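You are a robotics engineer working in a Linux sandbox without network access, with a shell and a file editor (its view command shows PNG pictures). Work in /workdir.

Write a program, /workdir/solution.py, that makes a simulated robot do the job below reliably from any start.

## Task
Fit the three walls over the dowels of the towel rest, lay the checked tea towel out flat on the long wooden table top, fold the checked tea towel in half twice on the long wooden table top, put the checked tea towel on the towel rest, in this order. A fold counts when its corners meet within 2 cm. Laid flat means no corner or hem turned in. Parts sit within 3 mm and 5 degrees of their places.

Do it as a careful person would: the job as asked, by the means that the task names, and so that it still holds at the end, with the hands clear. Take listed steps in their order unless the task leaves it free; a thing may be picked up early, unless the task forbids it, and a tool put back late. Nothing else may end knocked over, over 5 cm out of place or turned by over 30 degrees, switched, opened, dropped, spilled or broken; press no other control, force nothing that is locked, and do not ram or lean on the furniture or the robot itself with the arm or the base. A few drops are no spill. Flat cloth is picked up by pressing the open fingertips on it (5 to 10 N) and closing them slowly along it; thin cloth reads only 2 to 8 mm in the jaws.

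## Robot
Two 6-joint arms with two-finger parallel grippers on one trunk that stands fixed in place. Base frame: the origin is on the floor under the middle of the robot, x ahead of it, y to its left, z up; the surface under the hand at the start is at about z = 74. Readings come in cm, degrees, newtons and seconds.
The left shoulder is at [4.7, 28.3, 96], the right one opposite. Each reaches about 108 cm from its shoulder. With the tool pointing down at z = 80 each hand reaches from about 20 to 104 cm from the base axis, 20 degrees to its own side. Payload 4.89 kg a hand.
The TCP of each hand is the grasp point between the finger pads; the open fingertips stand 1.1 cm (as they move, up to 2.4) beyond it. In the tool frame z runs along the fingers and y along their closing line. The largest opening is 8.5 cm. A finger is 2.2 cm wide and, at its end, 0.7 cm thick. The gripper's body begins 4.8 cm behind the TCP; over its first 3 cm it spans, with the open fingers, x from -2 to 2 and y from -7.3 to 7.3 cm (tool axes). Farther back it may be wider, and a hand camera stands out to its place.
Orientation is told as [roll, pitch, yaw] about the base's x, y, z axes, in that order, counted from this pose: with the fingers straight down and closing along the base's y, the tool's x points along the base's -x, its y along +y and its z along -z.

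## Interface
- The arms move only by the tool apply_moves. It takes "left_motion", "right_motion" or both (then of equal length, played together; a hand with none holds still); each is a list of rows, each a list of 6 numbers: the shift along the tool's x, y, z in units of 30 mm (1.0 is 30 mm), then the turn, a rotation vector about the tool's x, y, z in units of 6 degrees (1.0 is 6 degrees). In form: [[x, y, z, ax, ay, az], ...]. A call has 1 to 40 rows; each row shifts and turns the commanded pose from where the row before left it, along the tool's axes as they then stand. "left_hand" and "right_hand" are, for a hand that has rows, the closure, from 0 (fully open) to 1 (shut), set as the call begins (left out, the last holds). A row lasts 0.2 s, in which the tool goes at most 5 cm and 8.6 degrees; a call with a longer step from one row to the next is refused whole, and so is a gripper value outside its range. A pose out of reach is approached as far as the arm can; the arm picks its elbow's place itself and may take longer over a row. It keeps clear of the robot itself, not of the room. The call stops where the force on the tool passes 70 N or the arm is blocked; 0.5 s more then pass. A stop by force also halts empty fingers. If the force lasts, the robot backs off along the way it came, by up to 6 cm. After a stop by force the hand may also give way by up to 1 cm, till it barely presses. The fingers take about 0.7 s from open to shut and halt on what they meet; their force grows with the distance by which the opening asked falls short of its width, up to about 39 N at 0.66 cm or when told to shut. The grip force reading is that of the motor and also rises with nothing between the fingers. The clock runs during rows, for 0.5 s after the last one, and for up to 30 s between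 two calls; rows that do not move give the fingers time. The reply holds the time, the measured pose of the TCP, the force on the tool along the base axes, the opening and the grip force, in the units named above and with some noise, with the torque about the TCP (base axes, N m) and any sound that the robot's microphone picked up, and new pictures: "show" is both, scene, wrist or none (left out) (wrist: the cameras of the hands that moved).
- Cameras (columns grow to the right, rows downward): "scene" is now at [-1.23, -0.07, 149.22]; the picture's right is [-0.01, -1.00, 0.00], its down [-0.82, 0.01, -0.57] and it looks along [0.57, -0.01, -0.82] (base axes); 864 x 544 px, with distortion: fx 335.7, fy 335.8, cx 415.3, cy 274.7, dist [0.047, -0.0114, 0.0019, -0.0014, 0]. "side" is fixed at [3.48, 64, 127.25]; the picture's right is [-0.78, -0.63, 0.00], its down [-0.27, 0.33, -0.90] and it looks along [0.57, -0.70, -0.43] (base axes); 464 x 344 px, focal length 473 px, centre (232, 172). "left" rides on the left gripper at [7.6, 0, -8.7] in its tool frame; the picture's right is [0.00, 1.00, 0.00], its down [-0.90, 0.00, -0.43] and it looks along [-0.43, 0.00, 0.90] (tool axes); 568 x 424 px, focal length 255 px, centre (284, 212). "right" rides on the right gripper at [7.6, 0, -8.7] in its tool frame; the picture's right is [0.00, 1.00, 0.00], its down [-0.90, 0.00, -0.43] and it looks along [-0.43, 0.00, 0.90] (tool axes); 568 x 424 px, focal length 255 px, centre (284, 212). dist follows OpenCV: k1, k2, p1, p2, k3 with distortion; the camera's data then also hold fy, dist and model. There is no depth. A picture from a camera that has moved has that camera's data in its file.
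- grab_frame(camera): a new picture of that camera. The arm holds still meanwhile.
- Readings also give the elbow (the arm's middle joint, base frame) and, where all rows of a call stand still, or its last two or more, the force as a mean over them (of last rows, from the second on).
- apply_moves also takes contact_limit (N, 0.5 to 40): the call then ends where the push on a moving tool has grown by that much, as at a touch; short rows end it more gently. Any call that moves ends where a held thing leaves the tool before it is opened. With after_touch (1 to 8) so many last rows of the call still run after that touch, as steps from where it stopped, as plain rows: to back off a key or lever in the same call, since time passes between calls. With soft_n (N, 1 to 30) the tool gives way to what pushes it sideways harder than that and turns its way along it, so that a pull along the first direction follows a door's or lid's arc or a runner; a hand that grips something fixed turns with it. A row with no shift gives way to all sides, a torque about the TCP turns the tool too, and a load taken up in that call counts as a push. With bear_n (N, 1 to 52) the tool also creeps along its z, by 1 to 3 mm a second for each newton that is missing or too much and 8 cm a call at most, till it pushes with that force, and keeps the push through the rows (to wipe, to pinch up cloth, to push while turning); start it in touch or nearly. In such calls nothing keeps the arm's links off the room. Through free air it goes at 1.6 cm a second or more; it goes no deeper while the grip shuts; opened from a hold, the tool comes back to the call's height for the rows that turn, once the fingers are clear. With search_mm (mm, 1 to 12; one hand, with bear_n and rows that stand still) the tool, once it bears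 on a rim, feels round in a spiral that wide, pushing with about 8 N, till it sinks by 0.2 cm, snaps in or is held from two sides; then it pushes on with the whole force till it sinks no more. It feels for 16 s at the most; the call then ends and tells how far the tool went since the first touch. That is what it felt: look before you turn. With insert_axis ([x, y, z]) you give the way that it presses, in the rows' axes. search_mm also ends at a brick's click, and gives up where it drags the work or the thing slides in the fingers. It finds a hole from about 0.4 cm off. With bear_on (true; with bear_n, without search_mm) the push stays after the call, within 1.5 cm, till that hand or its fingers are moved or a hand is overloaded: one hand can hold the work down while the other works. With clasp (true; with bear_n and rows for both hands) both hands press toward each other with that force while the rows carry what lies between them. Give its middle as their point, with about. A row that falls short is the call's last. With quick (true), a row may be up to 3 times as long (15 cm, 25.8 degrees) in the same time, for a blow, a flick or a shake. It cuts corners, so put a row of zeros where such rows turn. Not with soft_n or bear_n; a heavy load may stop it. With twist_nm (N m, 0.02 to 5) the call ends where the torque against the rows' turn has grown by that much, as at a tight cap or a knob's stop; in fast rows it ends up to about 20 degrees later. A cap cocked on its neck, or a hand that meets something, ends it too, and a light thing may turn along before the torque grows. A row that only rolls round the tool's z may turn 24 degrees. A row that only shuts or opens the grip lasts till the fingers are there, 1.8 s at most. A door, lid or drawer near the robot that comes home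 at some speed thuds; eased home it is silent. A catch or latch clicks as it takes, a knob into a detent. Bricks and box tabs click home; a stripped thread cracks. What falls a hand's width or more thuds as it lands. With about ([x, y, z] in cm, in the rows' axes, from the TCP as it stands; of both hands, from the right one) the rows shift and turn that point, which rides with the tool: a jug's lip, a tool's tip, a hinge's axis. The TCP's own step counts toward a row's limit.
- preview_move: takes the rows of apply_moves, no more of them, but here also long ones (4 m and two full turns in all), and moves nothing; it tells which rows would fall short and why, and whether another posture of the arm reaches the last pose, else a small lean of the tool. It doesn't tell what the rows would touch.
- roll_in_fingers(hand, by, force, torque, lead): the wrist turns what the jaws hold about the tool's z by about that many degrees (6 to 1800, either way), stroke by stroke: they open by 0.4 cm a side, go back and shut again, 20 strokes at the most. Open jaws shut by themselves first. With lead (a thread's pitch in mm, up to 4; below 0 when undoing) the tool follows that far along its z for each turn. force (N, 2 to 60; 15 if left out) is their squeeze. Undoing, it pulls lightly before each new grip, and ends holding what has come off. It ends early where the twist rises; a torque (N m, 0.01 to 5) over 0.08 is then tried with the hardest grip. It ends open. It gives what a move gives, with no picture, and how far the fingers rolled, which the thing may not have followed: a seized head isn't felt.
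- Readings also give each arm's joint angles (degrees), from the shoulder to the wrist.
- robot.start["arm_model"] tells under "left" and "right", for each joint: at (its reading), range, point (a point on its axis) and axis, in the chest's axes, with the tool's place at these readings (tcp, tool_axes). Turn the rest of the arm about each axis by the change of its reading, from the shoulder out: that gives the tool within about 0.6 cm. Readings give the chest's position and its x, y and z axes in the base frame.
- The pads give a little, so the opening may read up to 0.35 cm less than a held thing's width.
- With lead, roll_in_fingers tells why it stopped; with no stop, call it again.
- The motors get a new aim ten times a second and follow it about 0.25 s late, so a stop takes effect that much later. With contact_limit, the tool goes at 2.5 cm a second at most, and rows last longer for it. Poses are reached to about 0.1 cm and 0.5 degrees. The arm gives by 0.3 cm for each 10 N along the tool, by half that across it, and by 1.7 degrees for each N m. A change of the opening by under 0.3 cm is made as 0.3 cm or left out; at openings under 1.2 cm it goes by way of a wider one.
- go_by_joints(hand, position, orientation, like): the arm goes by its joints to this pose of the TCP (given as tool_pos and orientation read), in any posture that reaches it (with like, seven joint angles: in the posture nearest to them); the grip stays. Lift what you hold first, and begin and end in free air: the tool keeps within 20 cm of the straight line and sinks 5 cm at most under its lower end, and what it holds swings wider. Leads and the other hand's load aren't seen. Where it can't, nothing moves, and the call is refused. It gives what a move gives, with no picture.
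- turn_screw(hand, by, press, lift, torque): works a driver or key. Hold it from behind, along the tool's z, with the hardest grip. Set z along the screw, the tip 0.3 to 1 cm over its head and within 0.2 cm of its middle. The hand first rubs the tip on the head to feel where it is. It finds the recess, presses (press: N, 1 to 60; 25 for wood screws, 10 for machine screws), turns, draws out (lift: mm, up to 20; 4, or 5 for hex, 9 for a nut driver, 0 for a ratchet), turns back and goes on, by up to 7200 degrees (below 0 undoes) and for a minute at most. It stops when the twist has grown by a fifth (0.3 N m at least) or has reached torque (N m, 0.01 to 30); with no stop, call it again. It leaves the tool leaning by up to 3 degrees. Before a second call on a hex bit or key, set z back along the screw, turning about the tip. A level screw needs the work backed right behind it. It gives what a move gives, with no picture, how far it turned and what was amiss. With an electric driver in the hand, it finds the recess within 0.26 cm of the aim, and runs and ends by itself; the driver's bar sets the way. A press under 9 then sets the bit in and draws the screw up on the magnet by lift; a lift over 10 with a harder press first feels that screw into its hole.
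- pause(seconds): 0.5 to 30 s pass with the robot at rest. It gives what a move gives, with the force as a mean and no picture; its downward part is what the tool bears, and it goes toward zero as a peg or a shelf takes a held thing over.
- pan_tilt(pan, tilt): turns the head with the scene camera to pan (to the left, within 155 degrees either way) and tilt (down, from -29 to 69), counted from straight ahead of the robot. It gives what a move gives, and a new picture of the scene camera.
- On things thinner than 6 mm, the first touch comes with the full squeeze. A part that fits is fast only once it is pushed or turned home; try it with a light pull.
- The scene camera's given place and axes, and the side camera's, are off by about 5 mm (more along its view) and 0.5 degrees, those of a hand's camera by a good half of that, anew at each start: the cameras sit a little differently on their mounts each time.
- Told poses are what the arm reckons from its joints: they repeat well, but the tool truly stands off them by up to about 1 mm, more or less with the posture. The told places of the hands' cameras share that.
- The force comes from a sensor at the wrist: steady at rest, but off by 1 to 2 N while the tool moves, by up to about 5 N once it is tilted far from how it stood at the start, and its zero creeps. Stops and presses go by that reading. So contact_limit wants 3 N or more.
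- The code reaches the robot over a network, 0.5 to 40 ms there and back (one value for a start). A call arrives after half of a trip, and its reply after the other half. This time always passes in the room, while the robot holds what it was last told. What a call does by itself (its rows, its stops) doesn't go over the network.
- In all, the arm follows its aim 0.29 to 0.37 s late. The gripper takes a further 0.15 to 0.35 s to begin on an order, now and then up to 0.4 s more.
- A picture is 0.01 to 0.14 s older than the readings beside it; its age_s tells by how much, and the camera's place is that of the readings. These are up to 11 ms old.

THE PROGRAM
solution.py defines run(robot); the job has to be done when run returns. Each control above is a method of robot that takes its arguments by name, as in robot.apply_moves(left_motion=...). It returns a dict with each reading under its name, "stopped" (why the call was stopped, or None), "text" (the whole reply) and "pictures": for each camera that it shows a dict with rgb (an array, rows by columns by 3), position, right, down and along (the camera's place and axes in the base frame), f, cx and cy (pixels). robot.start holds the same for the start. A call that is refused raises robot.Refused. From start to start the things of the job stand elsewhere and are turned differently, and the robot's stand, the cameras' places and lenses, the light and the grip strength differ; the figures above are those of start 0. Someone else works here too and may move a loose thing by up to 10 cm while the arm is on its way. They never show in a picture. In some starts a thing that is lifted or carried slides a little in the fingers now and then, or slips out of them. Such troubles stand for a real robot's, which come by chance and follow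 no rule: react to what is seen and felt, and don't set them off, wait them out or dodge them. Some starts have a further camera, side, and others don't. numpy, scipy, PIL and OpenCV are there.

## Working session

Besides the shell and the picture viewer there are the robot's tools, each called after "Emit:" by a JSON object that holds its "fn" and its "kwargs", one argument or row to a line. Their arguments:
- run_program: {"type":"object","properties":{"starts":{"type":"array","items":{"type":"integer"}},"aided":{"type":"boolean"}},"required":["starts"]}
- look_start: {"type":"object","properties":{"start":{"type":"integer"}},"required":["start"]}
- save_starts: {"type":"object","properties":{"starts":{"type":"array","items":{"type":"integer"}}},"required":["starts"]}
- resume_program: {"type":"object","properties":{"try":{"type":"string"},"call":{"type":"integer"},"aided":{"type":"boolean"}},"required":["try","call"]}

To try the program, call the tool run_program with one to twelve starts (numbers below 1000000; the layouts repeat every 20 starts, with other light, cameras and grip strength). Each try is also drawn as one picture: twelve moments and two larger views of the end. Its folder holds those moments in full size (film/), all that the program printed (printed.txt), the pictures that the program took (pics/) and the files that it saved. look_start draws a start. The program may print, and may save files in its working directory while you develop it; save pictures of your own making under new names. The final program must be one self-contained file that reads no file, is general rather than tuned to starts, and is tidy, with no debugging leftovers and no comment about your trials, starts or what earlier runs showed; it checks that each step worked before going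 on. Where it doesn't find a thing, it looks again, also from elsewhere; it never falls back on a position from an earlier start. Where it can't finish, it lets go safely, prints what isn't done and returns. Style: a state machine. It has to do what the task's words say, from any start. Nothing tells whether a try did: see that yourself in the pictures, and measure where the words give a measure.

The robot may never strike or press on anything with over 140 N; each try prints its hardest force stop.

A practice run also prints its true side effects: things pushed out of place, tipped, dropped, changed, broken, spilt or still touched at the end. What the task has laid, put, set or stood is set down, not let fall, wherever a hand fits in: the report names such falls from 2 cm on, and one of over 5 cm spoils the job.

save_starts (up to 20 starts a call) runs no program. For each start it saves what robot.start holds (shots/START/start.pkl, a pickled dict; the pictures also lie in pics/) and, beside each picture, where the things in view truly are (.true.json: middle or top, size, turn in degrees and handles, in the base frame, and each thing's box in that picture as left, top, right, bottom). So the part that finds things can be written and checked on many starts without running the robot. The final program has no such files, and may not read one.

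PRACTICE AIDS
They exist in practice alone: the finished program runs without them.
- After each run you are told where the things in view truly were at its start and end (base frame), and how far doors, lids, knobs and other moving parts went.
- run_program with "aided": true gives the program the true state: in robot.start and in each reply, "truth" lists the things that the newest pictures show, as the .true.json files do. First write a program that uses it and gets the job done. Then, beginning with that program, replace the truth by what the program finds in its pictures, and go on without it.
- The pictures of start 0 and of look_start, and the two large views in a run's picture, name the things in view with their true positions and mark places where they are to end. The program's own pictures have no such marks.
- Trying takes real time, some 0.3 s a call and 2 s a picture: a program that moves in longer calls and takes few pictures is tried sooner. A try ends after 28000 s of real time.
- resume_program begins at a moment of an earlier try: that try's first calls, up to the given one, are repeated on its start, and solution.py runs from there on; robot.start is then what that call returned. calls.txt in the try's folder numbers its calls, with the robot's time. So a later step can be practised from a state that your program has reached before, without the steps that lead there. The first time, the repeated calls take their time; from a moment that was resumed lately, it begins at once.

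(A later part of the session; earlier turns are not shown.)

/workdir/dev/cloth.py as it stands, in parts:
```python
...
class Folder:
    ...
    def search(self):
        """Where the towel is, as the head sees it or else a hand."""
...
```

Emit:
{"fn": "run_program", "kwargs": {
  "starts": [161,167,170,172,174,179],
  "aided": true
}}

```text
start 161: the program ran to its end; ended at 1011 s after 532 calls; force stops 0; side effects: none; picture: runs/053_start161/film.png
truly, at the start (base frame, cm): towel rest middle [50.6, -16.2, 75.5], turned -89.0 degrees; long wall middle [33.7, -23.0, 75.8], turned -84.0 degrees; short wall middle [27.5, -26.2, 75.8], turned -91.0 degrees; short wall middle [22.8, -29.7, 75.8], turned -90.0 degrees; checked tea towel middle [49.0, 15.9, 76.1], its own corners [[47.9, 25.1, 76.9], [43.0, 11.6, 74.1], [45.2, 6.5, 75.9], [58.1, 23.8, 74.1]], 23% lying open; long wooden table top top [54.0, 5.0, 74.0], turned 90.0 degrees; towel rest top [49.7, -16.2, 75.2], turned -89.0 degrees; towel rest leaflet middle [76.7, -14.4, 87.3], turned -87.0 degrees; sponge box middle [54.0, -60.5, 75.8], turned -90.0 degrees; descaler box middle [44.5, -53.0, 75.4], turned 0.0 degrees
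truly, at the end (base frame, cm): towel rest middle [50.6, -16.2, 75.5], turned -89.0 degrees; long wall middle [61.8, -16.0, 77.0], turned -89.0 degrees; short wall middle [49.5, -1.4, 77.0], turned 1.0 degrees; short wall middle [50.0, -31.0, 77.0], turned 1.0 degrees; checked tea towel middle [50.1, 25.9, 74.1], its own corners [[62.4, 48.0, 74.1], [62.4, 4.1, 74.1], [36.3, 3.4, 74.2], [38.3, 46.3, 74.1]], 89% lying open; long wooden table top top [54.0, 5.0, 74.0], turned 90.0 degrees; towel rest top [49.7, -16.2, 75.2], turned -89.0 degrees; cutlery cup middle [53.5, 62.5, 78.3], turned -90.0 degrees; drying peg middle [53.5, 69.4, 77.4], turned -90.0 degrees; glass tier middle [39.0, 69.8, 76.1], turned -90.0 degrees; descaler box middle [44.5, -53.0, 75.4], turned 0.0 degrees; glove box middle [31.0, -53.0, 75.3], turned 0.0 degrees; drying peg middle [53.5, 75.2, 77.4], turned -90.0 degrees; scourer box middle [41.5, -61.5, 75.9], turned 0.0 degrees; sponge box middle [54.0, -60.5, 75.8], turned -90.0 degrees
truly, parts that move: brown carton left top flap turns from 90 (shut) to 0 (open) degrees: 0 at the start, 0 to 0 on the way, 0 at the end; brown carton left wall turns from 90 (shut) to 0 (open) degrees: 2 at the start, 2 to 2 on the way, 2 at the end; brown carton front top flap turns from 90 (shut) to 0 (open) degrees: 0 at the start, 0 to 0 on the way, 0 at the end
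Setback in fold_along: the left hand's move ended early: out of reach
Not done: laying the towel flat, the first fold, the second fold, putting the towel on the rest

start 167: the program ran to its end; ended at 560 s after 305 calls; force stops 0; side effects: none; picture: runs/053_start167/film.png
truly, at the start (base frame, cm): towel rest middle [64.4, -20.6, 75.5], turned -94.0 degrees; long wall middle [48.1, -22.0, 75.8], turned -91.0 degrees; short wall middle [42.4, -23.1, 75.8], turned -91.0 degrees; short wall middle [37.8, -23.1, 75.8], turned -89.0 degrees; checked tea towel middle [67.9, 22.3, 76.0], its own corners [[64.0, 32.1, 76.2], [64.6, 15.9, 74.1], [65.5, 11.7, 76.1], [74.7, 29.6, 74.1]], 25% lying open; long wooden table top top [69.0, 5.0, 74.0], turned 90.0 degrees; towel rest top [63.5, -20.5, 75.2], turned -94.0 degrees; descaler box middle [59.5, -53.0, 75.4], turned 0.0 degrees; glove box middle [46.0, -53.0, 75.3], turned 0.0 degrees; scourer box middle [56.5, -61.5, 75.9], turned 0.0 degrees; towel rest leaflet middle [91.1, -15.2, 87.3], turned -91.0 degrees
truly, at the end (base frame, cm): towel rest middle [64.5, -20.6, 75.5], turned -94.0 degrees; long wall middle [75.5, -21.2, 77.0], turned -94.0 degrees; short wall middle [64.5, -5.7, 77.0], turned -3.0 degrees; short wall middle [62.7, -35.3, 77.0], turned -3.0 degrees; checked tea towel middle [63.6, -19.4, 75.6], its own corners [[70.4, -8.6, 75.5], [69.7, -8.7, 75.3], [69.8, -8.4, 76.0], [70.5, -8.8, 75.7]], 27% lying open; long wooden table top top [69.0, 5.0, 74.0], turned 90.0 degrees; towel rest top [63.6, -20.5, 75.2], turned -94.0 degrees; glove box middle [46.0, -53.0, 75.3], turned 0.0 degrees; glass tier middle [54.0, 69.8, 76.1], turned -90.0 degrees; cutlery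 cup middle [68.5, 62.5, 78.3], turned -90.0 degrees; descaler box middle [59.5, -53.0, 75.4], turned 0.0 degrees; dish soap box middle [44.0, -61.5, 75.5], turned 0.0 degrees
truly, parts that move: brown carton left bottom flap turns from 90 (shut) to 0 (open) degrees: 0 at the start, 0 to 0 on the way, 0 at the end; brown carton left wall turns from 90 (shut) to 0 (open) degrees: 2 at the start, 2 to 2 on the way, 2 at the end; brown carton front bottom flap turns from 90 (shut) to 0 (open) degrees: 0 at the start, 0 to 0 on the way, 0 at the end; brown carton left top flap turns from 90 (shut) to 0 (open) degrees: 0 at the start, 0 to 0 on the way, 0 at the end
The job is done.

start 170: the program ran to its end; ended at 1056 s after 514 calls; force stops 0; side effects: none; picture: runs/053_start170/film.png
truly, at the start (base frame, cm): towel rest middle [80.9, -14.9, 75.5], turned 84.0 degrees; long wall middle [62.3, -25.8, 75.8], turned -90.0 degrees; short wall middle [58.5, -27.5, 75.8], turned -89.0 degrees; short wall middle [52.4, -21.6, 75.8], turned -91.0 degrees; checked tea towel middle [73.9, 22.5, 76.0], its own corners [[74.0, 32.3, 76.0], [69.5, 17.6, 74.1], [70.0, 14.9, 77.4], [84.1, 29.1, 74.1]], 23% lying open; long wooden table top top [84.0, 5.0, 74.0], turned 90.0 degrees; towel rest top [81.8, -15.0, 75.2], turned 84.0 degrees; glove box middle [61.0, -53.0, 75.3], turned 0.0 degrees; descaler box middle [74.5, -53.0, 75.4], turned 0.0 degrees; scourer box middle [71.5, -61.5, 75.9], turned 0.0 degrees; dish soap box middle [59.0, -61.5, 75.5], turned 0.0 degrees; sponge box middle [84.0, -60.5, 75.8], turned -90.0 degrees
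truly, at the end (base frame, cm): towel rest middle [80.9, -14.9, 75.5], turned 84.0 degrees; long wall middle [69.9, -13.8, 77.0], turned -96.0 degrees; short wall middle [80.3, -29.8, 77.0], turned -6.0 degrees; short wall middle [83.4, -0.3, 77.0], turned -6.0 degrees; checked tea towel middle [67.5, 18.7, 74.4], its own corners [[73.8, 29.8, 74.6], [73.1, 29.5, 75.9], [73.1, 30.1, 74.1], [73.9, 29.4, 74.1]], 27% lying open; long wooden table top top [84.0, 5.0, 74.0], turned 90.0 degrees; towel rest top [81.8, -15.0, 75.2], turned 84.0 degrees; glove box middle [61.0, -53.0, 75.3], turned 0.0 degrees
truly, parts that move: brown carton left bottom flap turns from 90 (shut) to 0 (open) degrees: 0 at the start, 0 to 0 on the way, 0 at the end; brown carton front bottom flap turns from 90 (shut) to 0 (open) degrees: 0 at the start, 0 to 0 on the way, 0 at the end; brown carton left wall turns from 90 (shut) to 0 (open) degrees: 2 at the start, 2 to 2 on the way, 2 at the end
Setback in fit_wall: the right hand's move ended early: stopped in row 5 (right hand): the held thing left the tool; the commanded pose is now the measured one
Setback in fit_wall: the right hand's move ended early: stopped in row 3 (right hand): the held thing left the tool; the commanded pose is now the measured one
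Not done: the second fold, putting the towel on the rest

start 172: the program ran to its end; ended at 866 s after 419 calls; force stops 0; side effects: none; picture: runs/053_start172/film.png
truly, at the start (base frame, cm): towel rest middle [55.6, -27.5, 75.5], turned -88.0 degrees; long wall middle [38.4, -32.8, 75.8], turned 92.0 degrees; short wall middle [33.8, -27.6, 75.8], turned -94.0 degrees; short wall middle [27.8, -22.8, 75.8], turned 87.0 degrees; checked tea towel middle [47.1, 10.7, 76.0], its own corners [[46.2, 21.0, 75.6], [37.7, 5.2, 74.3], [42.8, 2.1, 76.9], [57.8, 16.5, 74.1]], 26% lying open; long wooden table top top [59.0, 0.0, 74.0], turned 90.0 degrees; towel rest top [54.7, -27.5, 75.2], turned -88.0 degrees; descaler box middle [49.5, -58.0, 75.4], turned 0.0 degrees; glove box middle [36.0, -58.0, 75.3], turned 0.0 degrees; scourer box middle [46.5, -66.5, 75.9], turned 0.0 degrees; sponge box middle [59.0, -65.5, 75.8], turned -90.0 degrees; dish soap box middle [34.0, -66.5, 75.5], turned 0.0 degrees; towel rest leaflet middle [80.9, -18.1, 87.3], turned -90.0 degrees
truly, at the end (base frame, cm): towel rest middle [55.6, -27.5, 75.5], turned -88.0 degrees; long wall middle [66.7, -27.1, 77.0], turned 92.0 degrees; short wall middle [54.2, -12.7, 77.0], turned 2.0 degrees; short wall middle [55.2, -42.3, 77.0], turned -178.0 degrees; checked tea towel middle [54.1, -26.4, 75.6], its own corners [[58.3, -14.4, 75.6], [59.4, -14.8, 75.5], [59.6, -15.0, 75.6], [59.3, -15.4, 75.8]], 27% lying open; long wooden table top top [59.0, 0.0, 74.0], turned 90.0 degrees; towel rest top [54.7, -27.5, 75.2], turned -88.0 degrees; cutlery cup middle [58.5, 57.5, 78.3], turned -90.0 degrees; glass tier middle [44.0, 64.8, 76.1], turned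 -90.0 degrees; drying peg middle [58.5, 64.4, 77.4], turned -90.0 degrees; drying peg middle [58.5, 70.2, 77.4], turned -90.0 degrees; glove box middle [36.0, -58.0, 75.3], turned 0.0 degrees; descaler box middle [49.5, -58.0, 75.4], turned 0.0 degrees; drying peg middle [58.5, 76.0, 77.4], turned -90.0 degrees
truly, parts that move: brown carton left top flap turns from 90 (shut) to 0 (open) degrees: 0 at the start, 0 to 0 on the way, 0 at the end; brown carton left wall turns from 90 (shut) to 0 (open) degrees: 2 at the start, 2 to 2 on the way, 2 at the end; brown carton left bottom flap turns from 90 (shut) to 0 (open) degrees: 0 at the start, 0 to 0 on the way, 0 at the end; brown carton front top flap turns from 90 (shut) to 0 (open) degrees: 0 at the start, 0 to 0 on the way, 0 at the end
The job is done.

start 174: the program ran to its end; ended at 1012 s after 520 calls; force stops 0; side effects: none; picture: runs/053_start174/film.png
truly, at the start (base frame, cm): towel rest middle [61.4, -23.0, 75.5], turned 99.0 degrees; long wall middle [44.0, -18.5, 75.8], turned -92.0 degrees; short wall middle [39.2, -17.9, 75.8], turned -87.0 degrees; short wall middle [34.5, -30.1, 75.8], turned 90.0 degrees; checked tea towel middle [59.6, 14.4, 76.3], its own corners [[62.6, 23.9, 76.1], [51.2, 12.2, 74.3], [53.7, 8.7, 77.6], [70.7, 13.1, 74.1]], 22% lying open; long wooden table top top [64.0, 5.0, 74.0], turned 90.0 degrees; towel rest top [62.3, -22.9, 75.2], turned 99.0 degrees; descaler box middle [54.5, -53.0, 75.4], turned 0.0 degrees; towel rest leaflet middle [86.9, -15.0, 87.3], turned -90.0 degrees; glove box middle [41.0, -53.0, 75.3], turned 0.0 degrees; sponge box middle [64.0, -60.5, 75.8], turned -90.0 degrees; scourer box middle [51.5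, -61.5, 75.9], turned 0.0 degrees; dish soap box middle [39.0, -61.5, 75.5], turned 0.0 degrees
truly, at the end (base frame, cm): towel rest middle [61.5, -23.3, 75.5], turned 98.0 degrees; long wall middle [50.6, -24.8, 77.0], turned -82.0 degrees; short wall middle [64.5, -37.8, 77.0], turned 8.0 degrees; short wall middle [60.4, -8.5, 77.0], turned -172.0 degrees; checked tea towel middle [58.4, 23.3, 74.2], its own corners [[46.2, 2.1, 74.1], [45.5, 44.0, 74.1], [72.0, 43.8, 74.7], [68.9, 0.1, 74.1]], 88% lying open; long wooden table top top [64.0, 5.0, 74.0], turned 90.0 degrees; towel rest top [62.4, -23.2, 75.2], turned 98.0 degrees; glove box middle [41.0, -53.0, 75.3], turned 0.0 degrees; glass tier middle [49.0, 69.8, 76.1], turned -90.0 degrees; cutlery cup middle [63.5, 62.5, 78.3], turned -90.0 degrees; descaler box middle [54.5, -53.0, 75.4], turned 0.0 degrees; drying peg middle [63.5, 69.4, 77.4], turned -90.0 degrees; dish soap box middle [39.0, -61.5, 75.5], turned 0.0 degrees; scourer box middle [51.5, -61.5, 75.9], turned 0.0 degrees
truly, parts that move: brown carton left wall turns from 90 (shut) to 0 (open) degrees: 2 at the start, 2 to 2 on the way, 2 at the end; brown carton left bottom flap turns from 90 (shut) to 0 (open) degrees: 0 at the start, 0 to 0 on the way, 0 at the end; brown carton left top flap turns from 90 (shut) to 0 (open) degrees: 0 at the start, 0 to 0 on the way, 0 at the end
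Setback in fit_wall: the wall did not go down over its dowels
Setback in pull_diagonals: the towel is not where it was seen
Setback in pull_diagonals: the towel is not where it was seen
Setback in pull_diagonals: the towel is not where it was seen
Not done: laying the towel flat, the first fold, the second fold, putting the towel on the rest

start 179: the program ran to its end; ended at 996 s after 514 calls; force stops 0; side effects: none; picture: runs/053_start179/film.png
truly, at the start (base frame, cm): towel rest middle [59.2, -17.7, 75.5], turned 91.0 degrees; long wall middle [42.9, -21.3, 75.8], turned -93.0 degrees; short wall middle [38.8, -23.5, 75.8], turned -90.0 degrees; short wall middle [35.4, -23.5, 75.8], turned 90.0 degrees; checked tea towel middle [53.3, 22.9, 76.3], its own corners [[52.3, 33.4, 74.1], [47.5, 18.3, 74.1], [47.9, 16.4, 76.5], [63.2, 26.9, 74.1]], 27% lying open; long wooden table top top [64.0, 5.0, 74.0], turned 90.0 degrees; towel rest top [60.1, -17.7, 75.2], turned 91.0 degrees; towel rest leaflet middle [85.5, -20.7, 87.3], turned -93.0 degrees; descaler box middle [54.5, -53.0, 75.4], turned 0.0 degrees; glove box middle [41.0, -53.0, 75.3], turned 0.0 degrees; sponge box middle [64.0, -60.5, 75.8], turned -90.0 degrees; scourer box middle [51.5, -61.5, 75.9], turned 0.0 degrees
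truly, at the end (base frame, cm): towel rest middle [59.2, -17.8, 75.5], turned 92.0 degrees; long wall middle [48.1, -18.2, 77.0], turned -88.0 degrees; short wall middle [60.6, -32.5, 77.0], turned 2.0 degrees; short wall middle [59.7, -3.0, 77.0], turned -178.0 degrees; checked tea towel middle [59.4, -16.8, 75.6], its own corners [[63.8, -4.8, 75.8], [63.2, -7.3, 75.6], [65.3, -5.8, 76.1], [64.5, -5.7, 76.8]], 27% lying open; long wooden table top top [64.0, 5.0, 74.0], turned 90.0 degrees; towel rest top [60.1, -17.7, 75.2], turned 92.0 degrees; glove box middle [41.0, -53.0, 75.3], turned 0.0 degrees; glass tier middle [49.0, 69.8, 76.1], turned -90.0 degrees; cutlery cup middle [63.5, 62.5, 78.3], turned -90.0 degrees; descaler box middle [54.5, -53.0, 75.4], turned 0.0 degrees; drying peg middle [63.5, 69.4, 77.4], turned -90.0 degrees; dish soap box middle [39.0, -61.5, 75.5], turned 0.0 degrees; scourer box middle [51.5, -61.5, 75.9], turned 0.0 degrees
truly, parts that move: brown carton left wall turns from 90 (shut) to 0 (open) degrees: 2 at the start, 2 to 2 on the way, 2 at the end; brown carton left bottom flap turns from 90 (shut) to 0 (open) degrees: 0 at the start, 0 to 0 on the way, 0 at the end; brown carton left top flap turns from 90 (shut) to 0 (open) degrees: 0 at the start, 0 to 0 on the way, 0 at the end
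Setback in fit_wall: the right hand's move ended early: stopped in row 3 (right hand): the held thing left the tool; the commanded pose is now the measured one
Setback in fit_wall: the right hand's move ended early: stopped in row 3 (right hand): the held thing left the tool; the commanded pose is now the measured one
The job is done.
```

```bash
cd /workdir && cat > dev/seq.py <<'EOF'
import glob,re,sys
for d in sorted(sum([glob.glob(f'/workdir/runs/{r}_*') for r in sys.argv[1].split(',')],[])):
    if len(sys.argv)>2 and d.split('start')[-1] not in sys.argv[2].split(','): continue
    print('==',d.split('/')[-1])
    last='';op='';sh='';pend=None
    for l in open(d+'/log.txt'):
        t=re.match(r'\[\s*\d+\|\s*([\d.]+)\]',l)
        if not t: continue
        if 'STATE' in l and 'survey' not in l and 'check' not in l:
            if pend: print(pend); pend=None
            last=l.split('STATE')[1].strip(); pins=[]
        if 'pinched' in l or 'squeezed' in l: pins+=re.findall(r"', ([\d.]+),",l) or [l.split()[-2]]
        m=re.search(r'seen (\[\[.*\]\]) ([\d.]+) ([\d.]+)',l)
        if m: op=m.group(2)+' '+m.group(3)[:-1]
        m=re.search(r'sheet (\[.*?\]) dent ([\d.]+).*area ([\d.]+)',l)
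        if m: pend=' %s %s %s %s d%s a%s %s'%(t.group(1)[:-2],last[:9],op,m.group(1),m.group(2),m.group(3)[:-3],','.join(pins))
        if 'corners [' in l: print(pend,l.split('corners')[1].strip().replace(', ','').replace('narrow ','n').replace('skew ','s')); pend=None
        if 'SETBACK' in l: print('   !',t.group(1),l.split('SETBACK')[1].strip()[:90])
    if pend: print(pend)
EOF
python3 dev/seq.py 053; python3 dev/folds.py 053 | cut -c1-200
```

```text
== 053_start161
 223 fit_wall 0.23 80.9 [19.29 18.24] d6.49 a279  [0013] n16.0 s5.56
 258 draw_out 0.30 80.1 [16.36 34.14] d7.29 a371 0.27
 333 double_ov 0.58 75.7 [21.52 47.42] d10.98 a714 0.21,0.33
 396 open_out 0.97 75.5 [28.68 43.63] d1.46 a1223 0.21,0.0,0.24 [3333] n27.3 s0.32
 430 pull_diag 0.97 75.1 [28.66 44.34] d1.23 a1240  [3333] n28.7 s2.44
 466 pull_hems 0.98 74.5 [29.03 44.33] d0.91 a1263  [3333] n28.7 s1.97
 487 square_up 0.99 74.7 [28.89 44.53] d0.86 a1263  [3333] n28.6 s-0.96
 506 square_up 1.00 74.7 [29.09 44.44] d0.64 a1277  [3333] n28.9 s-0.22
 543 fold_acro 0.50 75.6 [29.9  22.02] d0.63 a643 0.24,0.27
   ! 589.1 fold_along the left hand's move ended early: out of reach
 599 put_towel 0.27 75.7 [15.17 22.06] d0.88 a320 
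 637 undo_fold 0.28 78.9 [11.92 39.1 ] d6.16 a318 0.24
 722 double_ov 0.58 76.4 [22.31 48.69] d12.20 a692 0.27,0.15,0.21
 783 open_out 0.86 76.3 [27.19 42.66] d3.37 a1052 0.24,0.0,0.93 [3002] n25.7 s6.46
 833 lay_again 0.82 76.4 [25.14 44.27] d2.72 a1044 0.24,0.27 [0233] n21.4 s2.58
 886 lay_again 0.89 75.4 [25.65 44.64] d2.37 a1124 0.24,0.27 [3133] n24.0 s2.19
 925 pull_diag 0.97 75.1 [28.7  44.28] d1.96 a1240  [3133] n27.5 s2.97
 959 pull_hems 0.99 74.6 [29.11 44.36] d1.78 a1267  [3133] n27.6 s2.35
 1005 lay_again 0.89 75.4 [25.86 44.64] d2.05 a1126 0.24,0.24
== 053_start167
 167 fit_wall 0.25 80.9 [18.72 21.42] d7.05 a305  [3302] n9.4 s3.54
 207 draw_out 0.32 79.6 [18.65 30.22] d10.93 a395 0.2
 279 double_ov 0.90 76.1 [27.98 43.46] d2.81 a1141 0.2,0.32 [3133] n22.8 s0.03
 309 pull_diag 0.99 75.4 [28.63 44.32] d1.42 a1239  [3333] n27.5 s2.48
 341 pull_hems 1.00 74.7 [29.23 44.26] d0.72 a1273  [3333] n28.7 s1.36
 360 square_up 1.00 74.7 [29.17 44.55] d0.63 a1279  [3333] n28.8 s-0.72
 396 fold_acro 0.51 75.4 [29.69 22.22] d0.66 a641 0.28,0.28
 452 fold_alon 0.27 75.8 [15.37 22.17] d0.70 a327 0.48,0.48
 507 even_up 0.27 75.7 [15.26 22.17] d0.67 a326 0.56,0.48
 556 put_on_re 0.27 76.8 [15.43 22.55] d0.80 a335 0.4,0.40
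== 053_start170
   ! 121.9 fit_wall the right hand's move ended early: stopped in row 5 (right hand): the held thing 
   ! 146.4 fit_wall the right hand's move ended early: stopped in row 3 (right hand): the held thing 
 291 fit_wall 0.23 80.6 [19.01 19.17] d5.22 a288  [0302] n11.6 s4.40
 327 draw_out 0.29 80.9 [18.09 27.95] d9.39 a358 0.4
 403 double_ov 0.36 77.6 [13.48 42.04] d4.98 a420 0.28,0.32 [0230] n10.0 s-3.73
 437 draw_out 0.38 80.0 [18.12 33.15] d8.71 a458 0.44
 512 double_ov 0.55 77.6 [18.99 41.82] d5.09 a669 0.32,0.32 [0313] n11.0 s-1.84
 550 draw_out 0.39 79.5 [17.95 35.11] d6.85 a488 0.4
 629 double_ov 0.58 76.7 [22.72 48.71] d11.85 a712 0.28,0.28
 679 open_out 0.93 75.6 [28.59 43.04] d1.60 a1192 0.24,0.2 [1323] n26.7 s0.01
 715 pull_diag 0.92 75.0 [28.4  43.99] d1.82 a1201  [1333] n27.9 s2.36
 750 pull_hems 0.97 75.0 [28.75 44.28] d1.36 a1245  [1333] n27.9 s0.60
 803 lay_again 0.84 75.9 [25.22 44.44] d2.23 a1068 0.28,0.24 [1330] n23.0 s-0.35
 855 lay_again 0.77 75.2 [22.26 44.46] d1.20 a968 0.28,0.24 [1333] n20.4 s-0.22
 890 pull_diag 0.96 75.1 [28.36 44.6 ] d1.55 a1222  [3333] n28.4 s2.98
 926 pull_hems 0.99 75.1 [29.08 44.27] d1.15 a1262  [3333] n28.5 s1.32
 947 square_up 1.00 75.1 [29.34 44.37] d0.67 a1283  [3333] n28.8 s-0.82
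 985 fold_acro 0.52 75.5 [29.69 22.22] d0.64 a646 0.28,0.28
== 053_start172
 179 fit_wall 0.26 81.1 [21.21 19.8 ] d7.04 a320  [0312] n12.3 s7.60
 216 draw_out 0.33 80.5 [18.08 28.94] d7.53 a400 0.32
 291 double_ov 0.35 77.8 [12.81 43.88] d5.44 a399 0.24,0.41 [0032] n11.5 s0.40
 331 draw_out 0.33 80.9 [15.43 38.91] d5.36 a397 0.41
 405 double_ov 0.39 77.8 [13.99 42.92] d3.93 a479 0.32,0.27 [3013] n11.2 s1.52
 441 draw_out 0.33 80.7 [17.57 31.8 ] d4.45 a416 0.43
 518 double_ov 0.66 77.4 [25.69 43.68] d13.73 a821 0.19,0.35
 577 open_out 0.92 76.2 [28.59 42.84] d3.30 a1164 0.0,0.24,0.27 [3323] n25.2 s-3.10
 611 pull_diag 0.96 74.9 [28.66 44.32] d1.22 a1236  [3333] n28.5 s1.78
 642 pull_hems 0.99 74.9 [29.09 44.24] d1.14 a1261  [3333] n28.6 s1.31
 660 square_up 1.00 75.0 [29.26 44.28] d0.72 a1276  [3333] n28.9 s-0.61
 697 fold_acro 0.52 75.5 [29.9  22.22] d0.65 a648 0.24,0.27
 755 fold_alon 0.26 75.5 [15.15 22.42] d0.77 a324 0.41,0.49
 809 even_up 0.27 76.0 [15.04 22.26] d0.70 a323 0.35,0.35
 861 put_on_re 0.27 77.1 [15.34 22.67] d0.74 a335 0.35,0.35
== 053_start174
   ! 89.8 fit_wall the wall did not go down over its dowels
 205 fit_wall 0.22 81.0 [22.63 16.92] d6.80 a277  [3001] n18.4 s-0.65
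 243 draw_out 0.27 79.7 [14.14 31.98] d5.88 a313 0.48
 324 double_ov 0.59 75.8 [22.48 47.08] d11.04 a702 0.24,0.28
 390 open_out 0.93 76.2 [29.16 43.11] d3.14 a1174 0.24,0.04,0.28 [3032] n27.9 s3.52
 440 lay_again 0.80 77.4 [24.85 43.34] d3.81 a1009 0.24,0.24 [3033] n22.8 s4.60
 490 lay_again 0.66 76.4 [20.2  44.85] d3.20 a823 0.36,0.4 [3133] n17.1 s3.73
   ! 507.2 pull_diagonals the towel is not where it was seen
 515 put_towel 0.77 76.8 [23.51 45.68] d4.03 a968  [3130] n19.5 s-6.13
 565 lay_again 0.89 75.3 [25.78 44.42] d1.47 a1123 0.28,0.28 [3133] n23.7 s0.57
   ! 580.8 pull_diagonals the towel is not where it was seen
 589 put_towel 0.92 75.3 [27.88 43.84] d2.52 a1162  [3133] n26.2 s-3.62
 618 pull_diag 0.95 75.0 [28.47 44.34] d1.81 a1222  [3133] n27.2 s3.52
 650 pull_diag 0.97 74.8 [28.56 44.32] d1.83 a1227  [3133] n27.4 s3.44
 700 lay_again 0.81 76.0 [24.33 44.5 ] d1.88 a1037 0.28,0.24 [3130] n21.6 s2.09
 742 draw_out 0.48 77.1 [15.93 48.42] d8.20 a560 0.32
 817 double_ov 0.56 75.9 [21.37 46.87] d11.21 a678 0.36,0.32
 869 open_out 0.96 75.5 [28.81 43.16] d2.36 a1212 0.24,0.2 [3132] n26.4 s2.06
 904 pull_diag 0.96 74.9 [28.46 44.21] d1.92 a1224  [3133] n27.9 s3.72
 936 pull_hems 1.00 74.6 [29.25 44.24] d1.97 a1270  [3133] n27.6 s2.47
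 984 lay_again 0.81 77.3 [24.46 44.44] d1.89 a1045 0.24,0.32 [3133] n21.6 s2.29
   ! 1005.9 pull_diagonals the towel is not where it was seen
== 053_start179
   ! 149.2 fit_wall the right hand's move ended early: stopped in row 3 (right hand): the held thing 
   ! 172.4 fit_wall the right hand's move ended early: stopped in row 3 (right hand): the held thing 
 233 fit_wall 0.27 81.6 [20.35 19.87] d5.94 a314  [0102] n9.8 s2.97
 269 draw_out 0.30 78.0 [19.2 28.7] d11.73 a359 0.2
 345 double_ov 0.40 77.5 [16.65 42.65] d6.04 a488 0.32,0.41 [3330] n12.0 s-1.49
 381 draw_out 0.31 79.7 [13.12 40.82] d7.39 a375 0.36
 452 double_ov 0.58 76.3 [21.97 47.86] d11.57 a705 0.32,0.27
 500 open_out 0.93 76.3 [29.09 42.24] d5.30 a1163 0.27,0.44 [1323] n26.9 s-5.81
 533 pull_diag 0.88 75.8 [28.84 41.06] d4.32 a1118  [1333] n28.5 s-2.42
 565 pull_hems 0.93 75.8 [28.79 43.42] d4.62 a1198  [0333] n27.3 s-2.90
 614 lay_again 0.83 76.4 [25.09 44.28] d1.81 a1058 0.27,0.32 [1333] n22.1 s-1.67
 646 pull_diag 0.85 76.3 [27.15 43.24] d3.28 a1092  [3330] n24.1 s2.36
 695 lay_again 0.81 77.6 [24.74 44.49] d2.04 a1055 0.27,0.27 [3333] n24.2 s0.27
 727 pull_diag 0.93 76.3 [28.51 43.9 ] d2.35 a1193  [3333] n28.3 s3.58
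 757 pull_hems 0.97 76.1 [28.85 44.22] d0.99 a1250  [3333] n28.2 s1.68
 774 square_up 1.00 76.1 [29.15 44.33] d0.82 a1273  [3333] n28.4 s-1.02
 791 square_up 1.00 76.1 [29.37 44.51] d0.68 a1288  [3333] n28.5 s0.12
 829 fold_acro 0.52 75.3 [29.81 22.23] d0.63 a649 0.32,0.32
 889 fold_alon 0.29 75.7 [15.15 22.22] d0.76 a324 0.48,0.68
 940 even_up 0.27 75.7 [15.13 22.28] d0.67 a325 0.44,0.48
 991 put_on_re 0.27 76.8 [15.42 22.54] d0.74 a336 0.41,0.44
053_start161 flat z [0.6 0.1 0.6 0.1] top 74.70 open 1.00
     half  [([-0.1, 0.3, 0.2], [0.3, 0.1]), ([0.4, -0.2, -0.6], [0.2, 0.8])] top 75.60 ['0.24', '0.27']
053_start167 flat z [0.1 0.1 0.4 0.1] top 74.70 open 1.00
     half  [([-0.2, -0.1, 0.1], [0.2, 0.1]), ([0.4, -0.2, -0.5], [0.1, 0.6])] top 75.40 ['0.28', '0.28']
     along dx [-0.3  0.3  0.6 -0.6] dy [-0.1 -0.1 -0.1  0.2] z [0.1 0.3 0.5 0.8] max3 1.3 max2 1.2 top 75.80 ['0.48', '0.48']
     en_up dx [-0.5  0.4  0.5 -0.4] dy [-0.1 -0.  -0.1  0.3] z [0.1 0.3 0.5 0.7] max3 1.1 max2 1.0 top 75.70 ['0.56', '0.48']
     _rest dx [-0.4  0.3  0.4 -0.3] dy [-0.1  0.  -0.2  0.2] z [1.3 1.5 1.7 2. ] max3 0.9 max2 0.8 top 76.80 ['0.4', '0.40']
053_start170 flat z [0.5 1.1 0.1 0.1] top 75.10 open 1.00
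     half  [([0.2, -0.6, -0.2], [0.6, 0.8]), ([-0.4, 0.0, 1.4], [1.5, 0.1])] top 75.50 ['0.28', '0.28']
053_start172 flat z [0.1 0.2 0.6 0.1] top 75.00 open 1.00
     half  [([-0.1, 0.3, 0.0], [0.1, 0.1]), ([-0.1, -0.5, -0.1], [0.1, 0.2])] top 75.50 ['0.24', '0.27']
     along dx [ 0.6 -1.1  0.4  0.1] dy [-0.2  0.5 -0.  -0.1] z [0.1 0.2 0.2 0.5] max3 1.8 max2 1.8 top 75.50 ['0.41', '0.49']
     en_up dx [ 0.5 -1.1  0.5  0.2] dy [ 0.   0.4  0.  -0.4] z [0.1 0.2 0.3 0.5] max3 1.7 max2 1.6 top 76.00 ['0.35', '0.35']
     _rest dx [ 0.3 -0.8  0.5  0.2] dy [ 0.1  0.5 -0.1 -0.5] z [1.5 1.6 1.6 1.8] max3 1.4 max2 1.4 top 77.10 ['0.35', '0.35']
053_start179 flat z [0.1 2.1 0.5 0.7] top 76.10 open 1.00
     half  [([0.0, 0.5, 1.2], [1.3, 0.1]), ([1.8, -2.1, 0.0], [0.1, 0.1])] top 75.30 ['0.32', '0.32']
     along dx [-0.2 -0.9  0.8  0.5] dy [ 0.8 -1.5  0.3  0.4] z [0.5 0.5 0.7 1.7] max3 2.6 max2 2.5 top 75.70 ['0.48', '0.68']
     en_up dx [-0.9 -0.2  1.   0.2] dy [-1.5  1.   0.1  0.4] z [0.4 0.5 0.8 1.7] max3 2.6 max2 2.6 top 75.70 ['0.44', '0.48']
     _rest dx [-1.  -0.4  1.1  0.3] dy [-1.4  1.1  0.1  0.2] z [1.6 1.8 2.1 2.8] max3 2.6 max2 2.6 top 76.80 ['0.41', '0.44']
```

```bash
cd /workdir
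cat dev/zoomd.py; cat dev/ears.py; ls runs/053_start174 | tr '\n' ' ' | cut -c1-3000
```

```text
"""zoomd.py RUNGLOB : crops round corners that are not OPEN or stand high"""
import sys
sys.argv,args=sys.argv[:1],sys.argv[1:]
exec(open('/workdir/dev/t_sheet.py').read().split("if __name__")[0])
ims=[]
for pat in args[0].split(','):
  S=[s for s in surveys(pat) if s[4]>0.7]
  for name,t,v,K,o in S:
    c=K.mean(0); O=Outline(v,c,90); sh=Sheet(O)
    for i in range(4):
        tip=sh.corners[np.linalg.norm(sh.corners-K[i,:2],axis=1).argmin()]; st=O.corner_state(tip)
        if st==OPEN and K[i,2]<75.0: continue
        p=Plan(v,K[i,:2]+1.0*np.sign(c[:2]-K[i,:2]),11,0.05,74.3)
        im=np.clip(p.rgb,0,255).astype(np.uint8)[...,::-1].copy()
        cv2.circle(im,tuple(int(x) for x in p.cell(v.on_level(v.project(K[i:i+1]),74.3)[0])),3,(255,0,0),-1)
        im=np.ascontiguousarray(np.rot90(im[::-1]))
        T='%s %d k%d z%.1f s%d'%(name[-3:],t,i,K[i,2]-74,st)
        cv2.putText(im,T,(3,14),0,0.5,(0,0,0),3);cv2.putText(im,T,(3,14),0,0.5,(255,255,255),1)
        ims.append(im)
a,b=(list(map(int,args[1].split(':'))) if len(args)>1 else (0,999))
print(len(ims)); mont('/workdir/v/a.png',9,200,ims[a:b])
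import sys,re,glob,numpy as np,ast
np.set_printoptions(precision=1,suppress=True,linewidth=200)
for d in sorted(sum([glob.glob(f'/workdir/runs/{r}_*') for r in sys.argv[1].split(',')],[])):
    try: L=open(d+'/log.txt').read().split('\n')
    except: continue
    last=None; K2=None; out=None
    for i,l in enumerate(L):
        if 'STATE' in l and 'survey' not in l and 'check' not in l:
            last=l.split('STATE')[1].strip()
            if last in('draw_out','fold_across','undo_folds') and out: print(out,'=>',last); out=None
        if 'stretched' in l and last=='double_over': span=float(l.split()[l.split().index('stretched')+1])
        if 'flap' in l and 'SETBACK' not in l: flap=float(l.split('flap')[1].split()[0])
        m=re.search(r'seen (\[\[.*\]\]) ([\d.]+) ([\d.]+)',l)
        if m:
            K=np.array(ast.literal_eval(m.group(1)))
            if last=='double_over':
                a,b=K[:,1].argmin(),K[:,1].argmax(); free=[k for k in range(4) if k not in(a,b)]
                base='%s span %.0f held R%d L%d free '%(d.split('/')[-1].replace('start',''),span,a,b)+' '.join('k%d(out %.0f z%.1f)'%(k,K[k,0]-K[[a,b],0].mean(),K[k,2]-74) for k in free)
                if abs(a-b)!=2: print(base,'NOT DIAGONAL')
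            elif last=='open_out':
                c=K.mean(0); o=sorted(range(4),key=lambda k:(K[k,0]>c[0],K[k,1]))
                st=[x for x in L[i:i+5] if 'corners' in x]
                out=base+' flap %+.0f -> %s open %s %s'%(flap,' '.join('k%d:%.1f'%(k,K[k,2]-74) for k in o),m.group(2),st[0].split('corners')[1][:13] if st else '')
            elif out and last=='lay_again': out+=' L'
    if out: print(out)
calls.txt film film.png log.txt pics printed.txt sk_001_survey.png sk_002_close.png sk_003_survey.png sk_004_close.png sk_005_tail.png sk_006_close.png sk_007_snap2.png sk_008_survey.png sk_009_close.png sk_010_close.png sk_011_close.png sk_012_snap2.png sk_013_survey.png sk_014_close.png sk_015_close.png sk_016_close.png sk_017_close.png sk_018_snap2.png sk_019_survey.png sk_020_close.png sk_021_close.png sk_022_close.png sk_023_close.png sk_024_snap2.png sk_025_survey.png sk_026_close.png sk_027_close.png sk_028_close.png sk_029_survey.png sk_030_close.png sk_031_close.png sk_032_close.png sk_033_close.png sk_034_snap2.png sk_035_survey.png sk_036_close.png sk_037_close.png sk_038_close.png sk_039_close.png sk_040_survey.png sk_041_close.png sk_042_close.png sk_043_close.png sk_044_close.png sk_045_survey.png sk_046_close.png sk_047_close.png sk_048_close.png sk_049_close.png sk_050_survey.png sk_051_close.png sk_052_close.png sk_053_close.png sk_054_close.png sk_055_snap2.png sk_056_survey.png sk_057_close.png sk_058_survey.png sk_059_close.png sk_060_tail.png sk_061_close.png sk_062_snap2.png sk_063_survey.png sk_064_close.png sk_065_close.png sk_066_snap2.png sk_067_survey.png sk_068_close.png sk_069_close.png sk_070_close.png sk_071_close.png sk_072_survey.png sk_073_close.png sk_074_close.png sk_075_close.png sk_076_close.png sk_077_survey.png sk_078_close.png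 sk_079_close.png sk_080_close.png sk_081_close.png sk_082_snap2.png sk_083_survey.png sk_084_close.png sk_085_close.png sk_086_close.png solution.py trace.txt 
```

```bash
cd /workdir && grep -E "seen|STATE (open|lay_a|pull|double|draw)" runs/053_start174/log.txt | cut -c1-150 | tail -42; grep -n -B6 -A3 "short" runs/053_start161/log.txt | cut -c1-220 | tail -12; grep -E "^58[0-9]\." runs/053_start161/trace.txt | cut -c1-330
```

```text
[ 318|205.0]    seen [[62.6, 23.9, 76.1], [51.2, 12.2, 74.3], [53.7, 8.7, 77.6], [70.7, 13.1, 74.1]] 0.22 81.00 gaps [16.4, 17.9, 13.6, 5.4, 17.7, 19.
[ 318|205.0] STATE draw_out
[ 468|243.3]    seen [[43.1, 3.9, 77.5], [56.0, 11.7, 74.4], [55.9, 23.1, 74.4], [48.2, 3.7, 76.4]] 0.27 79.70 gaps [15.4, 21.0, 5.2, 11.4, 23.3, 11.4
[ 468|243.3] STATE double_over
[ 775|324.2]    seen [[38.4, -6.0, 74.4], [61.8, 30.9, 74.1], [37.6, 46.5, 75.0], [62.4, 10.2, 74.1]] 0.59 75.80 gaps [43.7, 44.0, 29.0, 28.8, 52.5, 2
[ 775|324.2] STATE open_out
[ 994|390.8]    seen [[44.8, -4.3, 74.1], [47.0, 36.7, 74.1], [72.6, 39.7, 75.4], [73.4, -1.6, 74.1]] 0.93 76.20 gaps [41.1, 41.3, 28.7, 25.8, 52.1, 4
[ 994|390.8] STATE lay_again
[1141|440.9]    seen [[47.1, -2.4, 74.1], [52.8, 38.1, 74.1], [72.4, 41.9, 74.3], [72.0, -1.8, 74.1]] 0.80 77.40 gaps [40.9, 43.7, 24.9, 20.0, 51.0, 4
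[1141|440.9] STATE lay_again
[1318|490.1]    seen [[52.4, -3.7, 74.1], [53.8, 39.0, 74.1], [71.2, 41.8, 74.8], [70.2, -2.3, 74.1]] 0.66 76.40 gaps [42.7, 44.1, 17.9, 17.6, 49.2, 4
[1318|490.1] STATE pull_diagonals
[1365|507.2] SETBACK pull_diagonals the towel is not where it was seen
[1379|515.8]    seen [[49.0, 3.9, 74.1], [51.3, 46.0, 74.1], [71.3, 43.4, 74.3], [69.3, -0.6, 74.1]] 0.77 76.80 gaps [42.2, 44.0, 20.8, 20.2, 45.4, 50
[1379|515.8] STATE lay_again
[1563|565.0]    seen [[35.3, -2.9, 74.1], [37.3, 39.7, 74.1], [61.1, 41.3, 74.3], [61.4, -3.5, 74.1]] 0.89 75.30 gaps [42.6, 44.8, 26.1, 23.9, 51.2, 4
[1563|565.0] STATE pull_diagonals
[1593|580.8] SETBACK pull_diagonals the towel is not where it was seen
[1604|589.0]    seen [[34.1, 2.5, 74.1], [35.8, 44.4, 74.1], [62.0, 42.7, 74.3], [61.8, 0.0, 74.1]] 0.92 75.30 gaps [41.9, 42.7, 27.8, 26.3, 48.9, 51.
[1604|589.0] STATE pull_diagonals
[1656|618.6]    seen [[32.5, 2.0, 74.1], [34.8, 44.5, 74.1], [62.0, 47.3, 74.5], [62.0, 3.2, 74.1]] 0.95 75.00 gaps [42.6, 44.1, 29.5, 27.3, 54.1, 49.
[1656|618.6] STATE pull_diagonals
[1714|650.7]    seen [[33.4, 0.7, 74.1], [35.3, 43.4, 74.1], [62.5, 46.4, 74.5], [62.8, 2.3, 74.1]] 0.97 74.80 gaps [42.7, 44.1, 29.4, 27.4, 54.2, 49.
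[1714|650.7] STATE lay_again
[1866|700.4]    seen [[49.0, -4.4, 74.1], [48.2, 38.6, 74.1], [71.4, 41.1, 74.5], [71.3, -2.8, 74.1]] 0.81 76.00 gaps [43.0, 43.9, 22.4, 23.3, 50.7, 4
[1866|700.4] STATE draw_out
[1991|742.6]    seen [[38.6, -3.3, 74.1], [57.9, 24.7, 75.0], [59.0, 44.3, 74.5], [52.3, 10.7, 74.1]] 0.48 77.10 gaps [34.0, 34.3, 19.6, 19.6, 51.8, 1
[1991|742.6] STATE double_over
[2227|817.3]    seen [[38.7, -6.0, 74.3], [58.9, 31.1, 75.9], [39.4, 47.0, 75.0], [61.6, 8.8, 74.1]] 0.56 75.90 gaps [42.3, 44.2, 27.3, 25.2, 53.0, 22
[2227|817.3] STATE open_out
[2360|869.3]    seen [[44.3, -4.4, 74.1], [45.7, 38.3, 74.1], [72.2, 40.3, 75.5], [73.1, -2.7, 74.1]] 0.96 75.50 gaps [42.7, 43.0, 28.9, 26.6, 52.7, 4
[2360|869.3] STATE pull_diagonals
[2435|904.8]    seen [[43.0, -2.4, 74.1], [44.4, 39.9, 74.1], [71.9, 43.5, 74.7], [72.3, -0.9, 74.1]] 0.96 74.90 gaps [42.3, 44.4, 29.3, 27.7, 54.2, 4
[2435|904.8] STATE pull_hems
[2516|936.2]    seen [[41.7, 0.3, 74.1], [42.8, 43.1, 74.1], [70.0, 46.0, 74.5], [71.3, 1.5, 74.1]] 1.00 74.60 gaps [42.8, 44.5, 29.6, 27.4, 53.8, 50.
[2516|936.2] STATE lay_again
[2656|984.6]    seen [[48.9, -4.4, 74.1], [48.2, 38.6, 74.1], [71.4, 41.2, 74.1], [71.2, -2.8, 74.1]] 0.81 77.30 gaps [43.0, 44.0, 22.4, 23.3, 50.8, 4
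[2656|984.6] STATE pull_diagonals
[2711|1005.9] SETBACK pull_diagonals the towel is not where it was seen
40-[ 329|212.2] pressed [-0.    0.06 -0.03 -0.15 -0.09 -0.3 ] [-4.3 -0.3 19.4] [0.02, 0.01, 0.01]
--
108-[1309|543.6] STATE check_half
109-[1309|543.6] STATE fold_along
110-[1371|561.1]    pinched [('right', 0.27, 43.6)]
111-[1409|566.5]    tent [[37.1, 20.5, 74.1], [37.3, 20.6, 74.3], [63.3, 19.8, 74.9], [63.7, 19.7, 74.2]] 0.31 89.20 gaps [0.3, 0.8, 26.6, 26.0, 26.2, 26.4]
112-[1426|570.4]    squeezed 0.39 43.10
113-[1477|578.6]    hanging [-0.7 -0.5  0.6] [-0.5  0.8 -0.2] [[74.3, 39.3, 77.7], [73.6, 39.0, 78.2], [75.7, 39.0, 78.6], [75.2, 38.8, 77.1]] 0.08 92.50 gaps [0.9, 1.6, 1.2, 2.1, 1.7, 2.0]
114:[1552|589.1]    short left [ 49.36  35.22  76.83 -90.18   0.08 -45.4 ] [ 48.57  35.22  91.04 -90.18   0.    -0.  ]
115-[1552|589.1] SETBACK fold_along the left hand's move ended early: out of reach
116-[1552|589.1] STATE put_towel_down
117-[1567|595.6] STATE survey
582.5 apply_moves [16, 16] {} l [ 56.14  35.28  77.84 -90.2    0.1   -0.4 ] F[ 1.  -0.7  6.3] w0.48 g44 r [56.15 16.93 77.58 90.1   0.2  -0.4 ] F[0.7 1.4 2.5] w0.27 g44  
585.0 apply_moves [9, 9] {} l [ 53.2   35.23  76.77 -90.06  -0.16 -44.4 ] F[-2.3  1.7  0.6] w0.39 g44 r [ 53.28  16.92  76.88  90.12  -0.24 -44.7 ] F[-1.   2.2 -1.7] w0.27 g44  
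586.9 apply_moves [6, 6] {} l [ 49.37  35.22  76.84 -90.22   0.16 -44.9 ] F[-2.2  2.1 -0.7] w0.39 g44 r [ 49.31  16.95  76.87  90.12   0.31 -45.1 ] F[-0.6  1.6 -1.6] w0.27 g44  
588.2 apply_moves [1, 1] {'left_hand': 0.8235294117647058, 'right_hand': 0.8235294117647058} l [ 49.36  35.22  76.83 -90.18   0.08 -45.4 ] F[-3.   3.4 -0.4] w1.53 g0 r [ 49.32  16.94  76.86  89.62  -0.08 -45.1 ] F[-0.7  0.3 -1.7] w1.47 g0  
589.1 apply_moves [10, 10] {} l [ 49.36  35.22  76.83 -90.18   0.08 -45.4 ] F[-3.   3.4 -0.4] w1.53 g0 r [ 48.66  16.88  77.47  89.58  -0.   -45.1 ] F[-0.5 -0.3 -2.2] w1.47 g0  
```

```bash
cd /workdir && python3 dev/zoomd.py "053_start174,053_start161,053_start170,053_start179" 0:63
```

```text
52
```

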